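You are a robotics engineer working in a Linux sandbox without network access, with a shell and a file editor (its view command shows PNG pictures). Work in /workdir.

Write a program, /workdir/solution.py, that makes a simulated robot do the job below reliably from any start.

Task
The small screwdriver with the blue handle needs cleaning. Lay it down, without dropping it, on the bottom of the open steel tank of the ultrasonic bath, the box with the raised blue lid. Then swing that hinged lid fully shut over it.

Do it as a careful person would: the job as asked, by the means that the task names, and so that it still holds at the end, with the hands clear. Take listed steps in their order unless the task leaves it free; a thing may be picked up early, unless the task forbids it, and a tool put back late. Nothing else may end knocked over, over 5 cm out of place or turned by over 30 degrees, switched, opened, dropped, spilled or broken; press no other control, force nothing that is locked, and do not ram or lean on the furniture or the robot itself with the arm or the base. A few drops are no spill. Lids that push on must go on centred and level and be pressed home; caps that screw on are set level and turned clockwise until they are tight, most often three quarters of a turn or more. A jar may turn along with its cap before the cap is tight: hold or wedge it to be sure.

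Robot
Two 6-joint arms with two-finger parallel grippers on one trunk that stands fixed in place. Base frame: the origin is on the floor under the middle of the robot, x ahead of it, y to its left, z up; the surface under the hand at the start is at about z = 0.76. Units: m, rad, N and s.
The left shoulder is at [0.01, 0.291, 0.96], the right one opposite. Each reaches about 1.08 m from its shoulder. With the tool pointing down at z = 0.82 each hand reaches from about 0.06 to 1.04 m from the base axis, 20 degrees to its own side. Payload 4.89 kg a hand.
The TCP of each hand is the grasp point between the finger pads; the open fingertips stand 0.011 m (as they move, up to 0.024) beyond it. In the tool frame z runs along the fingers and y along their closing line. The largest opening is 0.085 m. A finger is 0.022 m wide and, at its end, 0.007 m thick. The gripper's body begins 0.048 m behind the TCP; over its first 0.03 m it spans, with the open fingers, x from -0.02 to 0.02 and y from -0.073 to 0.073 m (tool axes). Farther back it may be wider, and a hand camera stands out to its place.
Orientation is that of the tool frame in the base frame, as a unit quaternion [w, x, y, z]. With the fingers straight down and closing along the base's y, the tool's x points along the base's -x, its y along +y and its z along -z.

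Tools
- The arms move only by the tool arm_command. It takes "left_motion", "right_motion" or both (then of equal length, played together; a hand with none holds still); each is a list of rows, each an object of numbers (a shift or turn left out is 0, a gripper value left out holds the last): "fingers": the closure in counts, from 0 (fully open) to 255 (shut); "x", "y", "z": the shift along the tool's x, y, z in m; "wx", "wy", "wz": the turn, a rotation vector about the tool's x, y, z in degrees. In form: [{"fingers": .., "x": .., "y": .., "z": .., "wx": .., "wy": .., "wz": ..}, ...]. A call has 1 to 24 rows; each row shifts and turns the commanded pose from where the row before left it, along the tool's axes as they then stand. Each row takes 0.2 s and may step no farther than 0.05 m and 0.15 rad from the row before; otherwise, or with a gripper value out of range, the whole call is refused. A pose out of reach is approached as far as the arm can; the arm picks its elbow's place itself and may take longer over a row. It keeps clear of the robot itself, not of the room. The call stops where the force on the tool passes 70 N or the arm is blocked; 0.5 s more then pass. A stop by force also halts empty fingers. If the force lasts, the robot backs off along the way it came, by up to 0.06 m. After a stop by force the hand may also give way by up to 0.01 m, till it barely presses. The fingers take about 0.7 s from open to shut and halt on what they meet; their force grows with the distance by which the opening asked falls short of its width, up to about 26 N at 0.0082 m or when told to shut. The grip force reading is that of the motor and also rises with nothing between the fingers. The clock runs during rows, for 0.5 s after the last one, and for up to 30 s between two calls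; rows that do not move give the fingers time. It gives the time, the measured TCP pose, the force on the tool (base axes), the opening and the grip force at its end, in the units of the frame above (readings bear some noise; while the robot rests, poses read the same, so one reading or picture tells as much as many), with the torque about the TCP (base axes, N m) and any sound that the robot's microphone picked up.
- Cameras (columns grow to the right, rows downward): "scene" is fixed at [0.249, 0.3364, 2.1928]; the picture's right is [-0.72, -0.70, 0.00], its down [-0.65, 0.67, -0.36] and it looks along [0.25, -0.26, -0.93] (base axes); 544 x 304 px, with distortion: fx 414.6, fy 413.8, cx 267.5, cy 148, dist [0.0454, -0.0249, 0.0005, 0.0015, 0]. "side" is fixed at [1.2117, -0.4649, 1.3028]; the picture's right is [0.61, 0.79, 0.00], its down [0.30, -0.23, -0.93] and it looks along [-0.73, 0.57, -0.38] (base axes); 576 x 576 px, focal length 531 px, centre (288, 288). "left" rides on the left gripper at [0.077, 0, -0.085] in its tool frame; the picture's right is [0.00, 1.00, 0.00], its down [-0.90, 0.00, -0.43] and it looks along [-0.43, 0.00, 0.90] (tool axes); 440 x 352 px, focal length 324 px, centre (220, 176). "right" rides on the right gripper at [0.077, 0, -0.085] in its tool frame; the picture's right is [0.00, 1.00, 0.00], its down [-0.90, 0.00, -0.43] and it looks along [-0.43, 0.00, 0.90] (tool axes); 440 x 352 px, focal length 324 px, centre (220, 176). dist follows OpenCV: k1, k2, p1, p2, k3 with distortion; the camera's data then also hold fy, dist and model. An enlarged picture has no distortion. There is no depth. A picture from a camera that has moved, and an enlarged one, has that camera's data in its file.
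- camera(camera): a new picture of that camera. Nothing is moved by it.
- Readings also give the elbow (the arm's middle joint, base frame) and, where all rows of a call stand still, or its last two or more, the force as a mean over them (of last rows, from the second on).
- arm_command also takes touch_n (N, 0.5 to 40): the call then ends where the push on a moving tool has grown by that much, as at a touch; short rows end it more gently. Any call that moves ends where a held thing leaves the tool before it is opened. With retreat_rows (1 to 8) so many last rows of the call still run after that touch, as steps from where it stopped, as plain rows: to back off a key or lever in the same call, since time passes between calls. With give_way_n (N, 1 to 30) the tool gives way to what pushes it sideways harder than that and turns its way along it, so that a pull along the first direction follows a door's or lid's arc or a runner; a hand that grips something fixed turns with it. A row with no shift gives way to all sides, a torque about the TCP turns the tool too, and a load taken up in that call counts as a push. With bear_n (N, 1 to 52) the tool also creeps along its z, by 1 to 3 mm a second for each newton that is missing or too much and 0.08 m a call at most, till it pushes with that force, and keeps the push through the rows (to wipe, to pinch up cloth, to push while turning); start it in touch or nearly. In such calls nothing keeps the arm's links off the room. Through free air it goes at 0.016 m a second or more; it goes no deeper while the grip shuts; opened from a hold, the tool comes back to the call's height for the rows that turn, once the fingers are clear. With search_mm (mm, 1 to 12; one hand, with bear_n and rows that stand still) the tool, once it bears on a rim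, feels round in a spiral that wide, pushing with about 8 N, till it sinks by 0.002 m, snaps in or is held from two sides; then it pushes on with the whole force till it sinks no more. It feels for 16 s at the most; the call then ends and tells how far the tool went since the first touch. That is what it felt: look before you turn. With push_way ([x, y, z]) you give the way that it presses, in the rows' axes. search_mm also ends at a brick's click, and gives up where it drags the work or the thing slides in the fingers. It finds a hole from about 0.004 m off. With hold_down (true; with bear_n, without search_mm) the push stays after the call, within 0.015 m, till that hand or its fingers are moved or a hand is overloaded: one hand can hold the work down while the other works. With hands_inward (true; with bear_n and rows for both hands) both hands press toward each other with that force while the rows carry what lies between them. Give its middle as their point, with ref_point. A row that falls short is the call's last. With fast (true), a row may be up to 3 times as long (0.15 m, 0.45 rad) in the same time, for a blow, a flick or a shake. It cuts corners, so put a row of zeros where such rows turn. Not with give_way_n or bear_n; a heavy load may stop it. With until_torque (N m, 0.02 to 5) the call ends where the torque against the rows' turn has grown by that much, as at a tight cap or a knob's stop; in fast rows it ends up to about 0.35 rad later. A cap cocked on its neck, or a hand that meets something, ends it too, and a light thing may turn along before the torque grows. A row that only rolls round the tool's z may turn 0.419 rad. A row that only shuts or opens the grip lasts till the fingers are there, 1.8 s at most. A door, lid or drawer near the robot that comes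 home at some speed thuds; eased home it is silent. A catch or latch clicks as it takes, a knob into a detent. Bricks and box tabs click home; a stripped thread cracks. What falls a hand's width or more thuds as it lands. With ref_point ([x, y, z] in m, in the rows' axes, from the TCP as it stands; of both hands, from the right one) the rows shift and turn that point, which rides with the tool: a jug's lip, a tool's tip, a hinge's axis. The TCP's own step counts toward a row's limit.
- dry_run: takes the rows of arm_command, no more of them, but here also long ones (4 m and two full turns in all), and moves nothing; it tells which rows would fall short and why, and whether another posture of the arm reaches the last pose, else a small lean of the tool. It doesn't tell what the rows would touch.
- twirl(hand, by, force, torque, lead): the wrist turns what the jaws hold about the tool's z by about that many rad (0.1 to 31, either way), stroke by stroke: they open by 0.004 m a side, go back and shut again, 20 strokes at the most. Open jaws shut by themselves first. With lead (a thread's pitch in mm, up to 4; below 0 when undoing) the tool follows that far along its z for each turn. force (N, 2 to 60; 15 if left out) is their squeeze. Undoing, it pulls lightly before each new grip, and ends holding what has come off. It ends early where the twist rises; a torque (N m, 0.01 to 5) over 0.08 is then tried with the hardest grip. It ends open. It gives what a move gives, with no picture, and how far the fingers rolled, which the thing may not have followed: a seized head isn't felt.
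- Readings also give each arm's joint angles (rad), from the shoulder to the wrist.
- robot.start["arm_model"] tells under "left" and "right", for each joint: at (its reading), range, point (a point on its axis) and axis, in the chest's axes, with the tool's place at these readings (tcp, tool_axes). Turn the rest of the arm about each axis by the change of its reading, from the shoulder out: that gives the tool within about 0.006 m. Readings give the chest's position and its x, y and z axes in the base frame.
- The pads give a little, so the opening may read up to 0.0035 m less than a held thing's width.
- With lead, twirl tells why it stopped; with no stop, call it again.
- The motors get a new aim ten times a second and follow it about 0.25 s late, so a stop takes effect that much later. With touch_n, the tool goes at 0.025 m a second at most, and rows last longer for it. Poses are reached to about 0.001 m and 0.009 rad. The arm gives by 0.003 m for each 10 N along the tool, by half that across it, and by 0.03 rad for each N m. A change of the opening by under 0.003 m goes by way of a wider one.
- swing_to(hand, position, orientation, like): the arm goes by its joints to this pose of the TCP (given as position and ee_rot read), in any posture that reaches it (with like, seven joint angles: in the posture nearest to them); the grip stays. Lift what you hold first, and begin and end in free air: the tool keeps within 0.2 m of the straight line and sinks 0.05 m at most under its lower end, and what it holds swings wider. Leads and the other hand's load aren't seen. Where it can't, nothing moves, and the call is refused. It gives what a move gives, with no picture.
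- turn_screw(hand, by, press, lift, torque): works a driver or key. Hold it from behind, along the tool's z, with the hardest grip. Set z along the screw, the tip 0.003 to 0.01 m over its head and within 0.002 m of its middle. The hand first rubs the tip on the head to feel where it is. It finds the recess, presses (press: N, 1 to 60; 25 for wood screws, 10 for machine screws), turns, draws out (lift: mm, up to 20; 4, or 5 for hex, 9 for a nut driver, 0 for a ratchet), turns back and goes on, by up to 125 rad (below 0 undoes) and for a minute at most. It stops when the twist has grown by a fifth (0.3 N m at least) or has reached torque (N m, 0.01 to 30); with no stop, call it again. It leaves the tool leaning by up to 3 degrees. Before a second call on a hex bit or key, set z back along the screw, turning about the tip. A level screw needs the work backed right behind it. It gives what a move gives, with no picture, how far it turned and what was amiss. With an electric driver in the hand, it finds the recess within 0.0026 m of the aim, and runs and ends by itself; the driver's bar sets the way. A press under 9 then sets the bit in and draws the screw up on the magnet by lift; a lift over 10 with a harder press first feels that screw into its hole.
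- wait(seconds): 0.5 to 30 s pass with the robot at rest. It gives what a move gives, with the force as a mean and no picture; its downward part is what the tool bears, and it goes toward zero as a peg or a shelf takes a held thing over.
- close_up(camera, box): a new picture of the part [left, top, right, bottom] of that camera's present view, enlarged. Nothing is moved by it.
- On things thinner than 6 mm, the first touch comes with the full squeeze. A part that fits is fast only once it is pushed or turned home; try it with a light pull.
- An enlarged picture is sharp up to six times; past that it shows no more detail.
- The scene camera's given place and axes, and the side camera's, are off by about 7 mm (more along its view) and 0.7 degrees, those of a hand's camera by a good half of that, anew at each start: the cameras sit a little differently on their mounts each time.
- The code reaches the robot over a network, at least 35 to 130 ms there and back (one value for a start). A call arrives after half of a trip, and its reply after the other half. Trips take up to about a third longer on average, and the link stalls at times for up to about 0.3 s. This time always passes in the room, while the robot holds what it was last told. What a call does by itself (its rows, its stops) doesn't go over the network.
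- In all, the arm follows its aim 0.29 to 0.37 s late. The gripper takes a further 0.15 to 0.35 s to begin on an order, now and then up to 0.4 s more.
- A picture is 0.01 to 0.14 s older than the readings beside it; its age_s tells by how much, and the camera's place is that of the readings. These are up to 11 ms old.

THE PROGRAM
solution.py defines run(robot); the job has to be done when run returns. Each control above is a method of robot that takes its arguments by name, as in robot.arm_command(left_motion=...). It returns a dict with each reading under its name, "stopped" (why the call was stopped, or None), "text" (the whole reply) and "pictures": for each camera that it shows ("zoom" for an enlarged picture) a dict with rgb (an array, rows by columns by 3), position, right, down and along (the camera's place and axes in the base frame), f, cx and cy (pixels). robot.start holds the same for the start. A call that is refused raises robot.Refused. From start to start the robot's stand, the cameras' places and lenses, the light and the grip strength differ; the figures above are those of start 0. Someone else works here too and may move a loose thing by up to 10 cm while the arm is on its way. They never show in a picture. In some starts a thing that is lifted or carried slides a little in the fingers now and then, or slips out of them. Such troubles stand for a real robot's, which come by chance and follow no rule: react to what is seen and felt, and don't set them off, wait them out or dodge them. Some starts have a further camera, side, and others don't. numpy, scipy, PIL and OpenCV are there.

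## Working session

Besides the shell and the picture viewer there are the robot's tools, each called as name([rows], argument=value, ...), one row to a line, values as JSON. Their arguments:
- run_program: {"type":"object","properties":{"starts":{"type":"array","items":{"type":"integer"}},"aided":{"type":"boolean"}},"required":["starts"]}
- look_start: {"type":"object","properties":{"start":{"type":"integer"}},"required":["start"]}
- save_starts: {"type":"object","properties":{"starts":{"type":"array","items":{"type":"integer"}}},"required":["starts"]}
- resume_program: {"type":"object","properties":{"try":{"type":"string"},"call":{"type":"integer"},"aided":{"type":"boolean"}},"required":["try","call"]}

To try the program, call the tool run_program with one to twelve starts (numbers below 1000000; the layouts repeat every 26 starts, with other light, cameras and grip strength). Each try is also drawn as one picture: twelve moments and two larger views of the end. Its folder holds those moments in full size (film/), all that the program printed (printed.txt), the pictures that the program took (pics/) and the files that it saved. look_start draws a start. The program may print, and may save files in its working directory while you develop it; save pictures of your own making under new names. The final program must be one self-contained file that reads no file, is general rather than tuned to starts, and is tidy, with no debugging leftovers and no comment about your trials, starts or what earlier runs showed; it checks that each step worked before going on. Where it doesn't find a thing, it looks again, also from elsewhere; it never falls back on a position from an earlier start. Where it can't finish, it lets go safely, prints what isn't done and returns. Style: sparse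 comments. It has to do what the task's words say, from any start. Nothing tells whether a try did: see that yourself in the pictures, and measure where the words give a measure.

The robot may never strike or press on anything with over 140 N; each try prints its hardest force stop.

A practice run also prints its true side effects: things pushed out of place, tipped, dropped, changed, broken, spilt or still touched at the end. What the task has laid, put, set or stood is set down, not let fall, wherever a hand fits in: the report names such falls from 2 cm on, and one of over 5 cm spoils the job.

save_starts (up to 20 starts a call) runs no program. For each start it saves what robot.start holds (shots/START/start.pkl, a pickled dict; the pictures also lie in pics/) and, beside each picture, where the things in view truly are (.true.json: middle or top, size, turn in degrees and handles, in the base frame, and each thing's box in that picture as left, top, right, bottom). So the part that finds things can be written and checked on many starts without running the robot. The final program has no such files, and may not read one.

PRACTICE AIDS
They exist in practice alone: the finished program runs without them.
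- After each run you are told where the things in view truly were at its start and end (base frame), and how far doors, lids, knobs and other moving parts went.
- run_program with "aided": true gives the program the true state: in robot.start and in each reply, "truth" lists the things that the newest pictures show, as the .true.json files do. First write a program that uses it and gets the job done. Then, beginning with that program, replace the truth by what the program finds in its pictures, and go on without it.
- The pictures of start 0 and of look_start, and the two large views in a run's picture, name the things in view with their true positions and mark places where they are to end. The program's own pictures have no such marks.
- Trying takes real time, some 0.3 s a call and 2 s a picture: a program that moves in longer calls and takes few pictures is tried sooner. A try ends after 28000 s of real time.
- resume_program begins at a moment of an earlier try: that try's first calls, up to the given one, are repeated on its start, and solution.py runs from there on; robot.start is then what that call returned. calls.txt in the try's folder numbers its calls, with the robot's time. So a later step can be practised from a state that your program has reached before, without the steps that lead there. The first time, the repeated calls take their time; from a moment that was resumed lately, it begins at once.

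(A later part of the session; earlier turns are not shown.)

```bash
cd /workdir; ls; ls dev runs; echo ------; cat dev/lib.py; echo ------; cat dev/aided1.py
```

```text
dev
pics
runs
shots
solution.py
start0
dev:
a.png
aided1.py
b.png
data.py
kin.py
lib.py
mont.py
sheet.py
summ.py
t_bath.py
t_cal.py
t_col.py
t_learn.py
t_learn2.py
vis.py

runs:
003_start0
004_start0
005_start0
006_start1
006_start2
006_start3
006_start4
006_start5
006_start6
006_start7
006_start8
007_start2
------
import math
import numpy as np
import cv2
from scipy.spatial.transform import Rotation as Rot

DOWN = np.array([[-1.0, 0, 0], [0, 1, 0], [0, 0, -1]])
UP = np.array([0.0, 0, 1])
CAM = np.array([0.077, 0, -0.085])


def turn(axis, deg):
    axis = np.asarray(axis, float)
    return Rot.from_rotvec(axis / np.linalg.norm(axis) * math.radians(deg)).as_matrix()


def heading(deg):
    return np.array([math.cos(math.radians(deg)), math.sin(math.radians(deg)), 0.0])


def counts(opening):
    return int(np.clip(round(np.interp(opening, [0, 0.008, 0.018, 0.0453, 0.0853], [255, 230, 200, 120, 0])), 0, 255))


class Arm:
    def __init__(self, robot, side, state):
        self.robot, self.side, self.state = robot, side, state
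        self.aim_p, self.aim_R = self.p, self.R

    def read(self, key):
        return self.state["last"][f"{self.side}_{key}"]

    @property
    def p(self):
        return np.array(self.read("position"), float)

    @property
    def R(self):
        w, x, y, z = self.read("ee_rot")
        return Rot.from_quat([x, y, z, w]).as_matrix()

    def send(self, rows, **kw):
        reply = self.robot.arm_command(**{f"{self.side}_motion": rows}, **kw)
        self.state["last"] = reply
        self.state["hook"](reply)
        return reply

    def rows(self, poses, step=0.04, spin=0.13):
        rows, p0, R0 = [], self.p, self.R
        for p1, R1 in poses:
            w = Rot.from_matrix(R0.T @ R1).as_rotvec()
            n = max(1, math.ceil(np.linalg.norm(p1 - p0) / step), math.ceil(np.linalg.norm(w) / spin))
            for i in range(n):
                d = (R0 @ Rot.from_rotvec(w * i / n).as_matrix()).T @ (p1 - p0) / n
                rows.append(dict(zip(("x", "y", "z", "wx", "wy", "wz"), map(float, [*d, *np.degrees(w / n)]))))
            p0, R0 = p1, R1
        return rows

    def path(self, poses, step=0.04, rest=0, **kw):
        rows = self.rows(poses, step) + [{}] * rest
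        for i in range(0, len(rows), 24):
            reply = self.send(rows[i:i + 24], **kw)
            if reply["stopped"]:
                self.aim_p, self.aim_R = self.p, self.R
                return reply
        self.aim_p, self.aim_R = poses[-1]
        return reply

    def go(self, p, R=None, **kw):
        return self.path([(np.asarray(p, float), self.aim_R if R is None else R)], **kw)

    def grip(self, opening):
        return self.send([{"fingers": counts(opening)}])

    def err(self):
        return ((self.p - self.aim_p) * 1000).round(1), np.degrees(Rot.from_matrix(self.R @ self.aim_R.T).as_rotvec()).round(2)


def view_pose(target, height, yaw=0.0, tilt=0.0):
    R = turn(UP, yaw) @ turn([0, 1, 0], tilt) @ DOWN
    ray = R @ np.array([-math.sin(math.radians(19)), 0, math.cos(math.radians(19))])
    return target - ray * height / -ray[2] - R @ CAM, R
------
import math
import numpy as np
import cv2
from scipy.spatial.transform import Rotation as Rot

DOWN = np.array([[-1.0, 0, 0], [0, 1, 0], [0, 0, -1]])
UP = np.array([0.0, 0, 1])
CAM = np.array([0.077, 0, -0.085])


def turn(axis, deg):
    axis = np.asarray(axis, float)
    return Rot.from_rotvec(axis / np.linalg.norm(axis) * math.radians(deg)).as_matrix()


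def heading(deg):
    return np.array([math.cos(math.radians(deg)), math.sin(math.radians(deg)), 0.0])


def counts(opening):
    return int(np.clip(round(np.interp(opening, [0, 0.008, 0.018, 0.0453, 0.0853], [255, 230, 200, 120, 0])), 0, 255))


class Arm:
    def __init__(self, robot, side, state):
        self.robot, self.side, self.state = robot, side, state
        self.aim_p, self.aim_R = self.p, self.R

    def read(self, key):
        return self.state["last"][f"{self.side}_{key}"]

    @property
    def p(self):
        return np.array(self.read("position"), float)

    @property
    def R(self):
        w, x, y, z = self.read("ee_rot")
        return Rot.from_quat([x, y, z, w]).as_matrix()

    def send(self, rows, **kw):
        reply = self.robot.arm_command(**{f"{self.side}_motion": rows}, **kw)
        self.state["last"] = reply
        self.state["hook"](reply)
        return reply

    def rows(self, poses, step=0.04, spin=0.13):
        rows, p0, R0 = [], self.p, self.R
        for p1, R1 in poses:
            w = Rot.from_matrix(R0.T @ R1).as_rotvec()
            n = max(1, math.ceil(np.linalg.norm(p1 - p0) / step), math.ceil(np.linalg.norm(w) / spin))
            for i in range(n):
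                d = (R0 @ Rot.from_rotvec(w * i / n).as_matrix()).T @ (p1 - p0) / n
                rows.append(dict(zip(("x", "y", "z", "wx", "wy", "wz"), map(float, [*d, *np.degrees(w / n)]))))
            p0, R0 = p1, R1
        return rows

    def path(self, poses, step=0.04, rest=0, **kw):
        rows = self.rows(poses, step) + [{}] * rest
        for i in range(0, len(rows), 24):
            reply = self.send(rows[i:i + 24], **kw)
            if reply["stopped"]:
                self.aim_p, self.aim_R = self.p, self.R
                return reply
        self.aim_p, self.aim_R = poses[-1]
        return reply

    def go(self, p, R=None, **kw):
        return self.path([(np.asarray(p, float), self.aim_R if R is None else R)], **kw)

    def grip(self, opening):
        return self.send([{"fingers": counts(opening)}])

    def err(self):
        return ((self.p - self.aim_p) * 1000).round(1), np.degrees(Rot.from_matrix(self.R @ self.aim_R.T).as_rotvec()).round(2)


def view_pose(target, height, yaw=0.0, tilt=0.0):
    R = turn(UP, yaw) @ turn([0, 1, 0], tilt) @ DOWN
    ray = R @ np.array([-math.sin(math.radians(19)), 0, math.cos(math.radians(19))])
    return target - ray * height / -ray[2] - R @ CAM, R

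import json, builtins
OUT = []
def print(*a):
    OUT.append(" ".join(map(str, a)))
def run(robot):
    T = {}
    log = []
    def hook(r, tag=""):
        for t in r.get("truth", []):
            o = T.get(t["name"])
            k = "centre" if "centre" in t else "top"
            if o and t["name"] in ("bath tank", "jug lid", "phone", "sponge", "measuring jug") and np.linalg.norm(np.subtract(o[k], t[k])) > 0.004:
                print("MOVED", t["name"], o[k], t[k], st["last"]["t"])
            if o and t["name"] == "stubby screwdriver" and not st.get("held") and np.linalg.norm(np.subtract(o[k], t[k])) > 0.004:
                print("MOVED sd", o[k], t[k], t["yaw"], t["tilt"], st["last"]["t"], L.p, R.p)
            T[t["name"]] = t
        if r.get("stopped") and "as was asked" not in r["stopped"]:
            print("STOP", r["stopped"], r["t"])
        for l in r["text"].split("\n"):
            if "heard" in l: print(l, r.get("t"))
        s = T["stubby screwdriver"]
        log.append(dict(tag=tag, t=st["last"]["t"], sd=s, bath=T.get("bath tank"), lid=T.get("bath lid"), pics={k: v["position"].tolist() for k, v in r["pictures"].items()},
                        L=[st["last"]["left_position"], st["last"]["left_ee_rot"], st["last"]["left_opening"]], R=[st["last"]["right_position"], st["last"]["right_ee_rot"], st["last"]["right_opening"]], stopped=r.get("stopped")))
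    st = {"last": robot.start, "hook": hook}
    L = Arm(robot, "left", st); R = Arm(robot, "right", st)
    hook(robot.start)
    try:
        job(robot, L, R, T, st, hook)
    finally:
        json.dump(log, open("log.json", "w")); open("out.txt", "w").write("\n".join(OUT) + "\n"); OUT.clear()

def job(robot, L, R, T, st, hook):
    def snap(arm, tag):
        hook(robot.camera(camera=arm.side), tag)
    def sd():
        s = T["stubby screwdriver"]
        return np.array(s["centre"]), s["yaw"]
    def inhand(arm):
        c, yaw = sd()
        return (arm.R.T @ (c - arm.p)).round(4), T["stubby screwdriver"]["tilt"], arm.read("opening")
    L.go([0.5, 0.3, 1.2], DOWN, rest=1); snap(L, "surveyL")
    R.go([0.5, -0.25, 1.2], DOWN, rest=1); snap(R, "surveyR")
    b = np.array(T["bath tank"]["top"])
    for yaw, tilt in ((0, 0), (40, 0), (0, 20), (-40, 0), (-20, -12)):
        R.go(*view_pose(b + [0, -0.01, 0.06], 0.33, yaw, tilt), rest=1); snap(R, "bath")
    print("err", R.err())
    R.go([0.45, -0.3, 1.15], DOWN)
    c, yaw = sd()
    for a, tilt in ((0, 0), (20, 0), (45, 0), (0, 20), (-45, 0), (-20, 0), (0, -10)):
        L.go(*view_pose(c, 0.40, a, tilt), rest=1); snap(L, "sdL")
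    print("err", L.err())

    def pick(arm, lean, g):
        for _ in range(3):
            c, yaw = sd()
            d = heading(yaw)
            Rm = turn(UP, yaw - 180) @ turn([0, 1, 0], -lean) @ DOWN
            low = c + d * (g - 0.058); low[2] = 0.7625
            p = low + UP * 0.011 * math.sin(math.radians(lean)) * 0.7 - Rm[:, 2] * 0.0242
            arm.go(p - Rm[:, 2] * 0.27, Rm)
            arm.grip(0.034)
            arm.go(p - Rm[:, 2] * 0.12, Rm, rest=1, touch_n=5); snap(arm, "pre")
            if np.linalg.norm(sd()[0] - c) > 0.003:
                arm.go(p - Rm[:, 2] * 0.27, Rm); continue
            arm.go(p - Rm[:, 2] * 0.04, Rm, rest=1, touch_n=5); snap(arm, "pre2")
            if np.linalg.norm(sd()[0] - c) > 0.003:
                arm.go(p - Rm[:, 2] * 0.27, Rm); continue
            break
        r = arm.go(p + Rm[:, 2] * 0.004, step=0.003, touch_n=3)
        print(arm.side, "touch", ((arm.p - p) * 1000).round(1), bool(r["stopped"]))
        arm.go(arm.p + UP * 0.0015)
        arm.grip(0); snap(arm, "gripped")
        st["held"] = True
        print(" grip", inhand(arm), arm.read("grip_force"), arm.read("ft_force"))
        z = arm.p[2]
        arm.go(arm.aim_p + UP * 0.012, step=0.006)
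        arm.go(arm.aim_p - Rm[:, 2] * 0.07, step=0.015); snap(arm, "lifted")
        print(" lift", inhand(arm))
        return z
    z = pick(L, 30, 0.034)
    spot = np.array([0.50, b[1] + 0.27, 0.0])
    L.go([0.6, L.p[1], L.p[2]], step=0.025)
    Rm = turn([0, 1, 0], -30) @ DOWN
    L.go([0.55, spot[1] + 0.1, L.aim_p[2]], step=0.025)
    L.go([spot[0], spot[1], L.aim_p[2]], Rm, step=0.025); snap(L, "carried")
    print(" carried", inhand(L))
    L.go([spot[0], spot[1], z + 0.015], step=0.02)
    r = L.go([spot[0], spot[1], z - 0.01], step=0.002, touch_n=2)
    print(" down", round(L.p[2] - z, 4), inhand(L))
    L.grip(0.03); st["held"] = False
    L.go(L.aim_p - Rm[:, 2] * 0.1, step=0.02); snap(L, "laid")
    L.go([0.45, 0.42, 1.15], DOWN)
    c, yaw = sd()
    if c[2] > 0.775 or np.linalg.norm(c[:2] - spot[:2]) > 0.12:
        print("elsewhere", T["stubby screwdriver"]); hook(robot.camera(camera="scene"), "lost"); return
    R.grip(0.085)
    for a, tilt in ((0, 0), (-25, 0), (0, 15)):
        R.go(*view_pose(c, 0.40, a, tilt), rest=1); snap(R, "sdR")
    z = pick(R, 0, 0.030)
    b = np.array(T["bath tank"]["top"])
    Rm = turn(UP, -20) @ DOWN
    P = b + [0.025, 0.003, 0]
    R.go([P[0], P[1] + 0.15, 0.94], Rm, step=0.025)
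    R.go([P[0], P[1] + 0.01, 0.94], Rm, step=0.025, rest=1); snap(R, "over")
    print(" over", inhand(R))
    R.go([P[0], P[1] + 0.004, 0.875], Rm, step=0.01, touch_n=3)
    R.go([P[0], P[1], 0.865], Rm, step=0.01, touch_n=3)
    R.go([P[0], P[1], 0.83], Rm, step=0.002, touch_n=2)
    print(" in tank", (R.p - b).round(4), "vs", round(z - 0.76, 4), T["stubby screwdriver"]["foot_top_z"], inhand(R))
    snap(R, "down")
    R.grip(R.read("opening") + 0.007); 
    print(" released", T["stubby screwdriver"]["centre"], R.read("ft_force"), R.read("opening"), (R.p - b).round(4))
    R.go([P[0], P[1] + 0.002, 0.865], step=0.005)
    R.go([P[0], P[1] + 0.012, 0.95], step=0.02); snap(R, "placed")
    st["held"] = False
    R.go([P[0], P[1] + 0.015, 1.06], DOWN)
    R.go(*view_pose(b + [0, 0, 0.0], 0.35, 0, 15), rest=1); snap(R, "check")
    piv = np.array(T["bath lid"]["pivot"])
    gap = 0.026
    R.grip(gap)
    def fork(deg, back=0.0):
        phi = np.interp(deg, [0, 96], [45, 96])
        Rm = turn([1, 0, 0], phi - 90) @ DOWN
        edge = piv + 0.134 * np.array([0, math.cos(math.radians(deg)), math.sin(math.radians(deg))])
        return edge - Rm[:, 1] * gap / 2 + Rm[:, 2] * (0.010 - 0.024 - back), Rm
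    R.go(*fork(95, 0.06), rest=1); snap(R, "lidpre")
    R.go(*fork(95), step=0.005, touch_n=4); snap(R, "lidin")
    out = []
    A = [95, 75, 55, 35, 15, 8, 4, 2, 0, -2]
    for a, a2 in zip(A, A[1:]):
        r = R.path([fork(x) for x in np.linspace(a, a2, 9)[1:]], touch_n=6)
        out.append((a2, T["bath lid"]["now"], bool(r["stopped"]) or ""))
    print(out)
    R.go(*fork(-2, 0.06), step=0.01); snap(R, "lidout")
    R.go(*view_pose(b + [0, 0, 0.07], 0.33, 0, 10), rest=1); snap(R, "shut")
    print("end", T["stubby screwdriver"]["centre"], T["bath lid"]["now"])
```

```bash
cd /workdir; cat dev/vis.py; echo ------; cat dev/data.py; echo ------; cat dev/t_learn.py; echo -----; cat dev/mont.py; nproc; free -g
```

```text
import math
import numpy as np
import cv2
from scipy.optimize import least_squares
from scipy.spatial.transform import Rotation as Rot

UP = np.array([0.0, 0, 1])


class View:
    """A picture with its camera; mount corrects the given camera pose (turn, shift)."""

    def __init__(self, pic, mount=None, fingers=None, white=None):
        self.rgb, self.f, self.c = pic["rgb"], pic["f"], np.array([pic["cx"], pic["cy"]]) - 0.5
        u, _, vt = np.linalg.svd(np.column_stack([pic["right"], pic["down"], pic["along"]]))
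        self.R0, self.p0 = u @ vt, np.array(pic["position"], float)
        self.mount = np.zeros(6) if mount is None else mount
        self.free = np.full(self.rgb.shape[:2], 255, np.uint8)
        self.free[:2] = self.free[-2:] = self.free[:, :2] = self.free[:, -2:] = 0
        self.white = white_of(self.rgb) if white is None else white
        self.smooth = cv2.GaussianBlur(self.rgb.astype(np.float32) / self.white, (0, 0), 0.7)
        if fingers is not None:
            self.hide_fingers(fingers)

    @property
    def R(self):
        return self.R0 @ Rot.from_rotvec(self.mount[:3]).as_matrix()

    @property
    def p(self):
        return self.p0 + self.R0 @ self.mount[3:]

    def project(self, points):
        q = (points - self.p) @ self.R
        return self.c + self.f * q[..., :2] / np.maximum(q[..., 2:], 1e-3)

    def rays(self, uv):
        uv = (np.asarray(uv, float) - self.c) / self.f
        d = np.concatenate([uv, np.ones_like(uv[..., :1])], -1) @ self.R.T
        return d / np.linalg.norm(d, axis=-1, keepdims=True)

    def on_plane(self, uv, z):
        d = self.rays(uv)
        return self.p + d * (z - self.p[2]) / np.minimum(d[..., 2:], -1e-3)

    def hide_fingers(self, opening):
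        tip = finger_reach(opening)
        for s in (-1, 1):
            pts = [(x, s * (opening / 2 + y), z) for x, ys, z in
                   ((0.016, (-0.005, 0.018), tip + 0.007), (0.022, (-0.005, 0.035), tip - 0.035), (0.026, (-0.005 - opening / 3, 0.05), -0.05), (-0.02, (-0.005, 0.018), tip))
                   for y in ys]
            q = (np.array(pts) - CAM) @ CAM_AXES
            uv = self.c + self.f * q[:, :2] / q[:, 2:]
            cv2.fillConvexPoly(self.free, cv2.convexHull(uv.round().astype(np.int32)), 0)


CAM = np.array([0.077, 0, -0.085])
CAM_AXES = np.array([[0, 1, 0], [-0.902, 0, -0.4317], [-0.4317, 0, 0.902]]).T


def finger_reach(opening):
    return float(np.interp(opening, [0, 0.02, 0.04, 0.06, 0.0853], [0.0242, 0.0243, 0.0226, 0.019, 0.011]))


def crossing(origins, dirs, weights):
    """Points nearest to bundles of rays (views x points)."""
    M = (np.eye(3) - dirs[..., :, None] * dirs[..., None, :]) * weights[..., None, None]
    b = np.einsum("vnij,vj->ni", M, origins)
    return np.linalg.solve(M.sum(0) + 1e-9 * np.eye(3), b[..., None])[..., 0]


def tracks(views):
    sift = cv2.SIFT_create(contrastThreshold=0.012, enable_precise_upscale=True)
    found = []
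    for v in views:
        kp, des = sift.detectAndCompute(cv2.cvtColor(v.rgb, cv2.COLOR_RGB2GRAY), v.free)
        keep = [i for i, k in enumerate(kp) if k.size < 14]
        found.append((np.array([kp[i].pt for i in keep]).reshape(-1, 2), des[keep] if keep else np.zeros((0, 128), np.float32)))
    group = {}
    for a in range(len(views)):
        for b in range(a):
            if min(len(found[a][0]), len(found[b][0])) < 2:
                continue
            da, db = views[a].rays(found[a][0]), views[b].rays(found[b][0])
            base = views[a].p - views[b].p
            if np.linalg.norm(base) < 0.01:
                continue
            normal = np.cross(da, base)
            off = np.abs(normal / np.linalg.norm(normal, axis=1, keepdims=True) @ db.T)
            fa, fb = found[a][1], found[b][1]
            dist = np.sqrt(np.maximum((fa ** 2).sum(1)[:, None] + (fb ** 2).sum(1) - 2 * fa @ fb.T, 0))
            dist[off > 0.05] = 1e3
            two = np.partition(dist, 1, axis=1)
            for i, j in enumerate(dist.argmin(1)):
                if two[i, 0] < min(0.75 * two[i, 1], 220) and dist[:, j].argmin() == i:
                    ka, kb = (a, *found[a][0][i]), (b, *found[b][0][j])
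                    joined = group.get(ka, {ka}) | group.get(kb, {kb})
                    if len({k[0] for k in joined}) == len(joined):
                        group.update({k: joined for k in joined})
    sets = [s for s in {id(s): s for s in group.values()}.values() if len(s) >= 3]
    uv, seen = np.zeros((len(views), len(sets), 2)), np.zeros((len(views), len(sets)))
    for n, s in enumerate(sets):
        for i, x, y in s:
            uv[i, n], seen[i, n] = (x, y), 1
    return uv, seen


def calibrate(views):
    """Fit the mount that the views share, from features seen in three or more of them."""
    mount = views[0].mount
    uv, seen = tracks(views)
    prior = np.array([0.007] * 3 + [0.004] * 3)

    def misses(x):
        mount[:] = x * prior
        pts = crossing(np.array([v.p for v in views]), np.array([v.rays(u) for v, u in zip(views, uv)]), seen)
        return pts, np.array([v.project(pts) - u for v, u in zip(views, uv)]) * seen[..., None]

    x = np.zeros(6)
    for gate, scale in ((12, 1.0), (2.0, 0.3), (1.0, 0.2)):
        pts, miss = misses(x)
        good = (np.linalg.norm(miss, axis=2).max(0) < gate) & (pts[:, 2] > 0.74)
        uv, seen = uv[:, good], seen[:, good]
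        fit = least_squares(lambda x: np.r_[misses(x)[1][seen > 0].ravel(), 0.3 * x], x, loss="soft_l1", f_scale=scale)
        x = fit.x
    pts, miss = misses(x)
    spread = np.sqrt(np.diag(np.linalg.inv(fit.jac.T @ fit.jac))) * 0.3 * prior
    return pts, spread, np.sqrt((miss[seen > 0] ** 2).mean())


def unit(v):
    return v / np.maximum(np.linalg.norm(v, axis=-1, keepdims=True), 1e-9)


def sample(img, uv):
    uv = uv.astype(np.float32)
    flat = uv.reshape(-1, uv.shape[-2], 2) if uv.ndim > 1 else uv.reshape(1, 1, 2)
    out = cv2.remap(img, flat, None, cv2.INTER_LINEAR, borderMode=cv2.BORDER_CONSTANT)
    return out.reshape(uv.shape[:-1] + img.shape[2:])


def white_of(rgb):
    px = rgb[::2, ::2].reshape(-1, 3).astype(np.float32)
    level = px.mean(1)
    lo, hi = np.percentile(level, [65, 92])
    bright = px[(level >= lo) & (level <= hi)]
    clean = px[(px.max(1) < 248) & (level > 0.7 * lo) & (px.min(1) > 0.7 * px.max(1))]
    tint = np.median(clean / clean.mean(1, keepdims=True), 0) if len(clean) > 200 else np.ones(3)
    return (tint * np.median(bright.mean(1))).astype(np.float32)


def outline(view, model):
    """Where the rounded edges of a model show in a view, and their outward normals there."""
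    at, along, out, radius = model[:4]
    n = unit(np.cross(along, at - view.p))
    side = (n * out).sum(1)
    n *= np.sign(side)[:, None]
    uv = view.project(at + n * radius[:, None])
    return uv, view.project(at + n * (radius[:, None] + 0.001)) - uv, np.abs(side)


def find_edges(view, model, reach):
    """Search across each model edge. Its cue weighs the colour channels; a zero cue takes any change."""
    uv, per_mm, facing = outline(view, model)
    normal, cue = unit(per_mm), model[4]
    steps = np.linspace(-1, 1, 21)
    span = np.maximum(np.linalg.norm(per_mm, axis=1) * reach * 1000, 1.6)
    line = uv[:, None] + normal[:, None] * (span[:, None] * steps)[..., None]
    change = sample(view.smooth, line + normal[:, None] * 0.75) - sample(view.smooth, line - normal[:, None] * 0.75)
    free = np.sqrt((change[..., 2] - change[..., 0]) ** 2 + (0.45 * change.mean(-1)) ** 2)
    strength = np.where(cue.any(1)[:, None], (change * cue[:, None]).sum(-1), free)
    k = (strength * (1 - 0.4 * steps ** 2)).argmax(1)
    inner = np.clip(k, 1, len(steps) - 2)
    a, b, c = (strength[np.arange(len(k)), inner + i] for i in (-1, 0, 1))
    shift = steps[inner] + 0.1 * np.clip((a - c) / (2 * np.minimum(a - 2 * b + c, -1e-6)), -2, 2)
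    seen = (sample(view.free, line).min(1) == 255) & (facing > 0.1)
    weight = np.clip((b - 0.008) / 0.04, 0, 1) * seen * (np.abs(shift) < 0.9)
    return uv + normal * (shift * span)[:, None], normal, weight, seen
------
import json, glob, numpy as np, cv2, os
def load(run):
    """list of (tag, pic dict, log entry) for the hand pictures of a run"""
    log=json.load(open(f'{run}/log.json'))
    files=[f for f in sorted(glob.glob(f'{run}/pics/*.png')) if not os.path.basename(f).startswith('000')]
    ent=[e for e in log[1:] if e['pics']]
    out=[]
    for f,e in zip(files,ent):
        out.append((e['tag'],pic(f),e))
    return out
def pic(f):
    d=json.load(open(f[:-4]+'.json'))
    p={k:(np.array(v) if isinstance(v,list) else v) for k,v in d.items()}
    p['rgb']=cv2.imread(f)[:,:,::-1].copy(); p['file']=f
    return p
------
import sys,time; sys.path.insert(0,'dev')
from data import *; from vis import *
np.set_printoptions(precision=2,suppress=True,linewidth=200)
names='a r0 r1 ta r2 n0 n1 rad hx hy hz'.split()
d0=np.array([.086,.001,.116,.0195,.133,.002,.004,.0018,.083,.0545,.119])
def model(pose,d):
    a,r0,r1,ta,r2,n0,n1,rad,hx,hy,hz=d
    x,y,yaw,th=pose
    X=np.array([math.cos(yaw),math.sin(yaw),0]); Y=np.cross(UP,X); o=np.array([x,y,0.76])
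    er=math.cos(th)*Y+math.sin(th)*UP; en=np.cross(X,er); h=o-0.058*Y+0.122*UP
    L=lambda x,r,n: h+x*X+r*er+n*en
    H=lambda x,y: o+x*X+y*Y+hz*UP
    blue,light=(1,0,-1),(.2,.2,.2)
    E=[(L(-a*.9,r0,n0),L(a*.9,r0,n0),-er,rad,blue,12),(L(-ta*.8,r2,n1),L(ta*.8,r2,n1),er,rad,blue,8),(H(-.07,hy),H(.07,hy),Y,0,light,14)]
    for s in (-1,1):
        E+=[(L(s*a,.008,n0),L(s*a,.11,n0),s*X,rad,blue,14),(L(s*.035,r1,n0),L(s*.08,r1,n0),er,rad,blue,8),(L(s*ta,.124,n1),L(s*ta,.130,n1),s*X,rad,blue,2),(H(s*hx,-.04),H(s*hx,.045),s*X,0,light,10)]
    at=np.vstack([np.linspace(e[0],e[1],e[5]) for e in E]); n=[e[5] for e in E]
    rep=lambda v: np.repeat(np.array(v,float),n,0)
    return at,rep([unit(e[1]-e[0]) for e in E]),rep([e[2] for e in E]),rep([e[3] for e in E]),rep([e[4] for e in E])
res=[]
for run in ['runs/005_start0']+[f'runs/006_start{s}' for s in range(1,9)]:
    D=load(run); m=np.zeros(6); w=white_of([p for tag,p,e in D if tag=='surveyR'][0]['rgb'])
    V=[View(p,m,0.0853,w) for tag,p,e in D if tag in ('surveyR','bath','sdR')]
    pts,sp,_=calibrate(V); m0=m.copy(); sp=np.minimum(sp,[.007]*3+[.004]*3)
    V=V[:6]
    b=np.array(D[0][2]['bath']['top']); pose=np.array([b[0],b[1]+0.0003,0,math.radians(100)]); d=d0.copy()
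    for reach in (.004,.002,.0012,.0012):
        F=[find_edges(v,model(pose,d),reach) for v in V]
        def f(x):
            m[:]=m0+x[:6]*0.001; M=model(pose,d0+x[6:]*0.001)
            return np.concatenate([((outline(v,M)[0]-q)*n).sum(1)*w for v,(q,n,w,_) in zip(V,F)]+[x[:6]*.001/sp*0.3,x[6:]*0.05])
        r=least_squares(f,np.r_[m-m0,d-d0]*1000,loss='soft_l1',f_scale=0.3); f(r.x); d=d0+r.x[6:]*.001
    print(run[-1],d*1000,'m',np.degrees(m[:3]),m[3:]*1000,'rms %.2f'%np.sqrt((r.fun**2).mean()))
    res.append(d)
print(names); print(np.median(res,0)*1000, np.std(res,0)*1000)
ims=[]
for v,(q,n,w,_) in list(zip(V,F))[1:5]:
    k=3; im=cv2.resize(v.rgb[:,:,::-1],None,fx=k,fy=k,interpolation=cv2.INTER_CUBIC)
    for u,a,ww in zip(outline(v,model(pose,d))[0],q,w):
        cv2.circle(im,tuple((((u+.5)*k-.5)*16).round().astype(int)),24,(0,0,255),-1,cv2.LINE_AA,4)
        if ww>0.3: cv2.circle(im,tuple((((a+.5)*k-.5)*16).round().astype(int)),20,(0,255,0),-1,cv2.LINE_AA,4)
    ims.append(im[120:870,250:1050])
cv2.imwrite('dev/a.png',cv2.resize(np.vstack([np.hstack(ims[:2]),np.hstack(ims[2:])]),None,fx=.8,fy=.8,interpolation=cv2.INTER_AREA))
-----
import sys, cv2, numpy as np
out=sys.argv[1]; cols=int(sys.argv[2]); sc=float(sys.argv[3]); fs=sys.argv[4:]
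ims=[]
for f in fs:
    im=cv2.imread(f)
    im=cv2.resize(im,None,fx=sc,fy=sc,interpolation=cv2.INTER_CUBIC if sc>1 else cv2.INTER_AREA)
    p=f.split('/'); lab=(p[1][:12]+' ' if len(p)>2 else '')+p[-1][:-4]
    cv2.putText(im,lab,(4,14),0,0.45,(0,255,255),1)
    ims.append(im)
H=max(i.shape[0] for i in ims); W=max(i.shape[1] for i in ims)
rows=(len(ims)+cols-1)//cols
S=np.zeros((rows*H,cols*W,3),np.uint8)
for k,i in enumerate(ims): S[k//cols*H:k//cols*H+i.shape[0],k%cols*W:k%cols*W+i.shape[1]]=i
cv2.imwrite(out,S)
2
               total        used        free      shared  buff/cache   available
Mem:               3           0           3           0           0           3
Swap:              0           0           0
```

```bash
cd /workdir; ls runs/006_start1 runs/006_start1/pics; python dev/mont.py dev/a.png 4 0.8 $(ls runs/006_start1/pics/*.png | grep -v '/000' | head -16)
```

```text
runs/006_start1:
calls.txt
film
film.png
log.json
out.txt
pics
printed.txt
solution.py

runs/006_start1/pics:
000_left.json
000_left.png
000_right.json
000_right.png
000_scene.json
000_scene.png
000_side.json
000_side.png
002_left.json
002_left.png
004_right.json
004_right.png
007_right.json
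007_right.png
009_right.json
009_right.png
011_right.json
011_right.png
014_right.json
014_right.png
016_right.json
016_right.png
020_left.json
020_left.png
022_left.json
022_left.png
024_left.json
024_left.png
027_left.json
027_left.png
029_left.json
029_left.png
031_left.json
031_left.png
034_left.json
034_left.png
039_left.json
039_left.png
041_left.json
041_left.png
046_left.json
046_left.png
050_left.json
050_left.png
055_left.json
055_left.png
061_left.json
061_left.png
066_right.json
066_right.png
068_right.json
068_right.png
071_right.json
071_right.png
076_right.json
076_right.png
078_right.json
078_right.png
083_right.json
083_right.png
087_right.json
087_right.png
090_right.json
090_right.png
095_right.json
095_right.png
100_right.json
100_right.png
103_right.json
103_right.png
107_right.json
107_right.png
109_right.json
109_right.png
123_right.json
123_right.png
125_right.json
125_right.png
```

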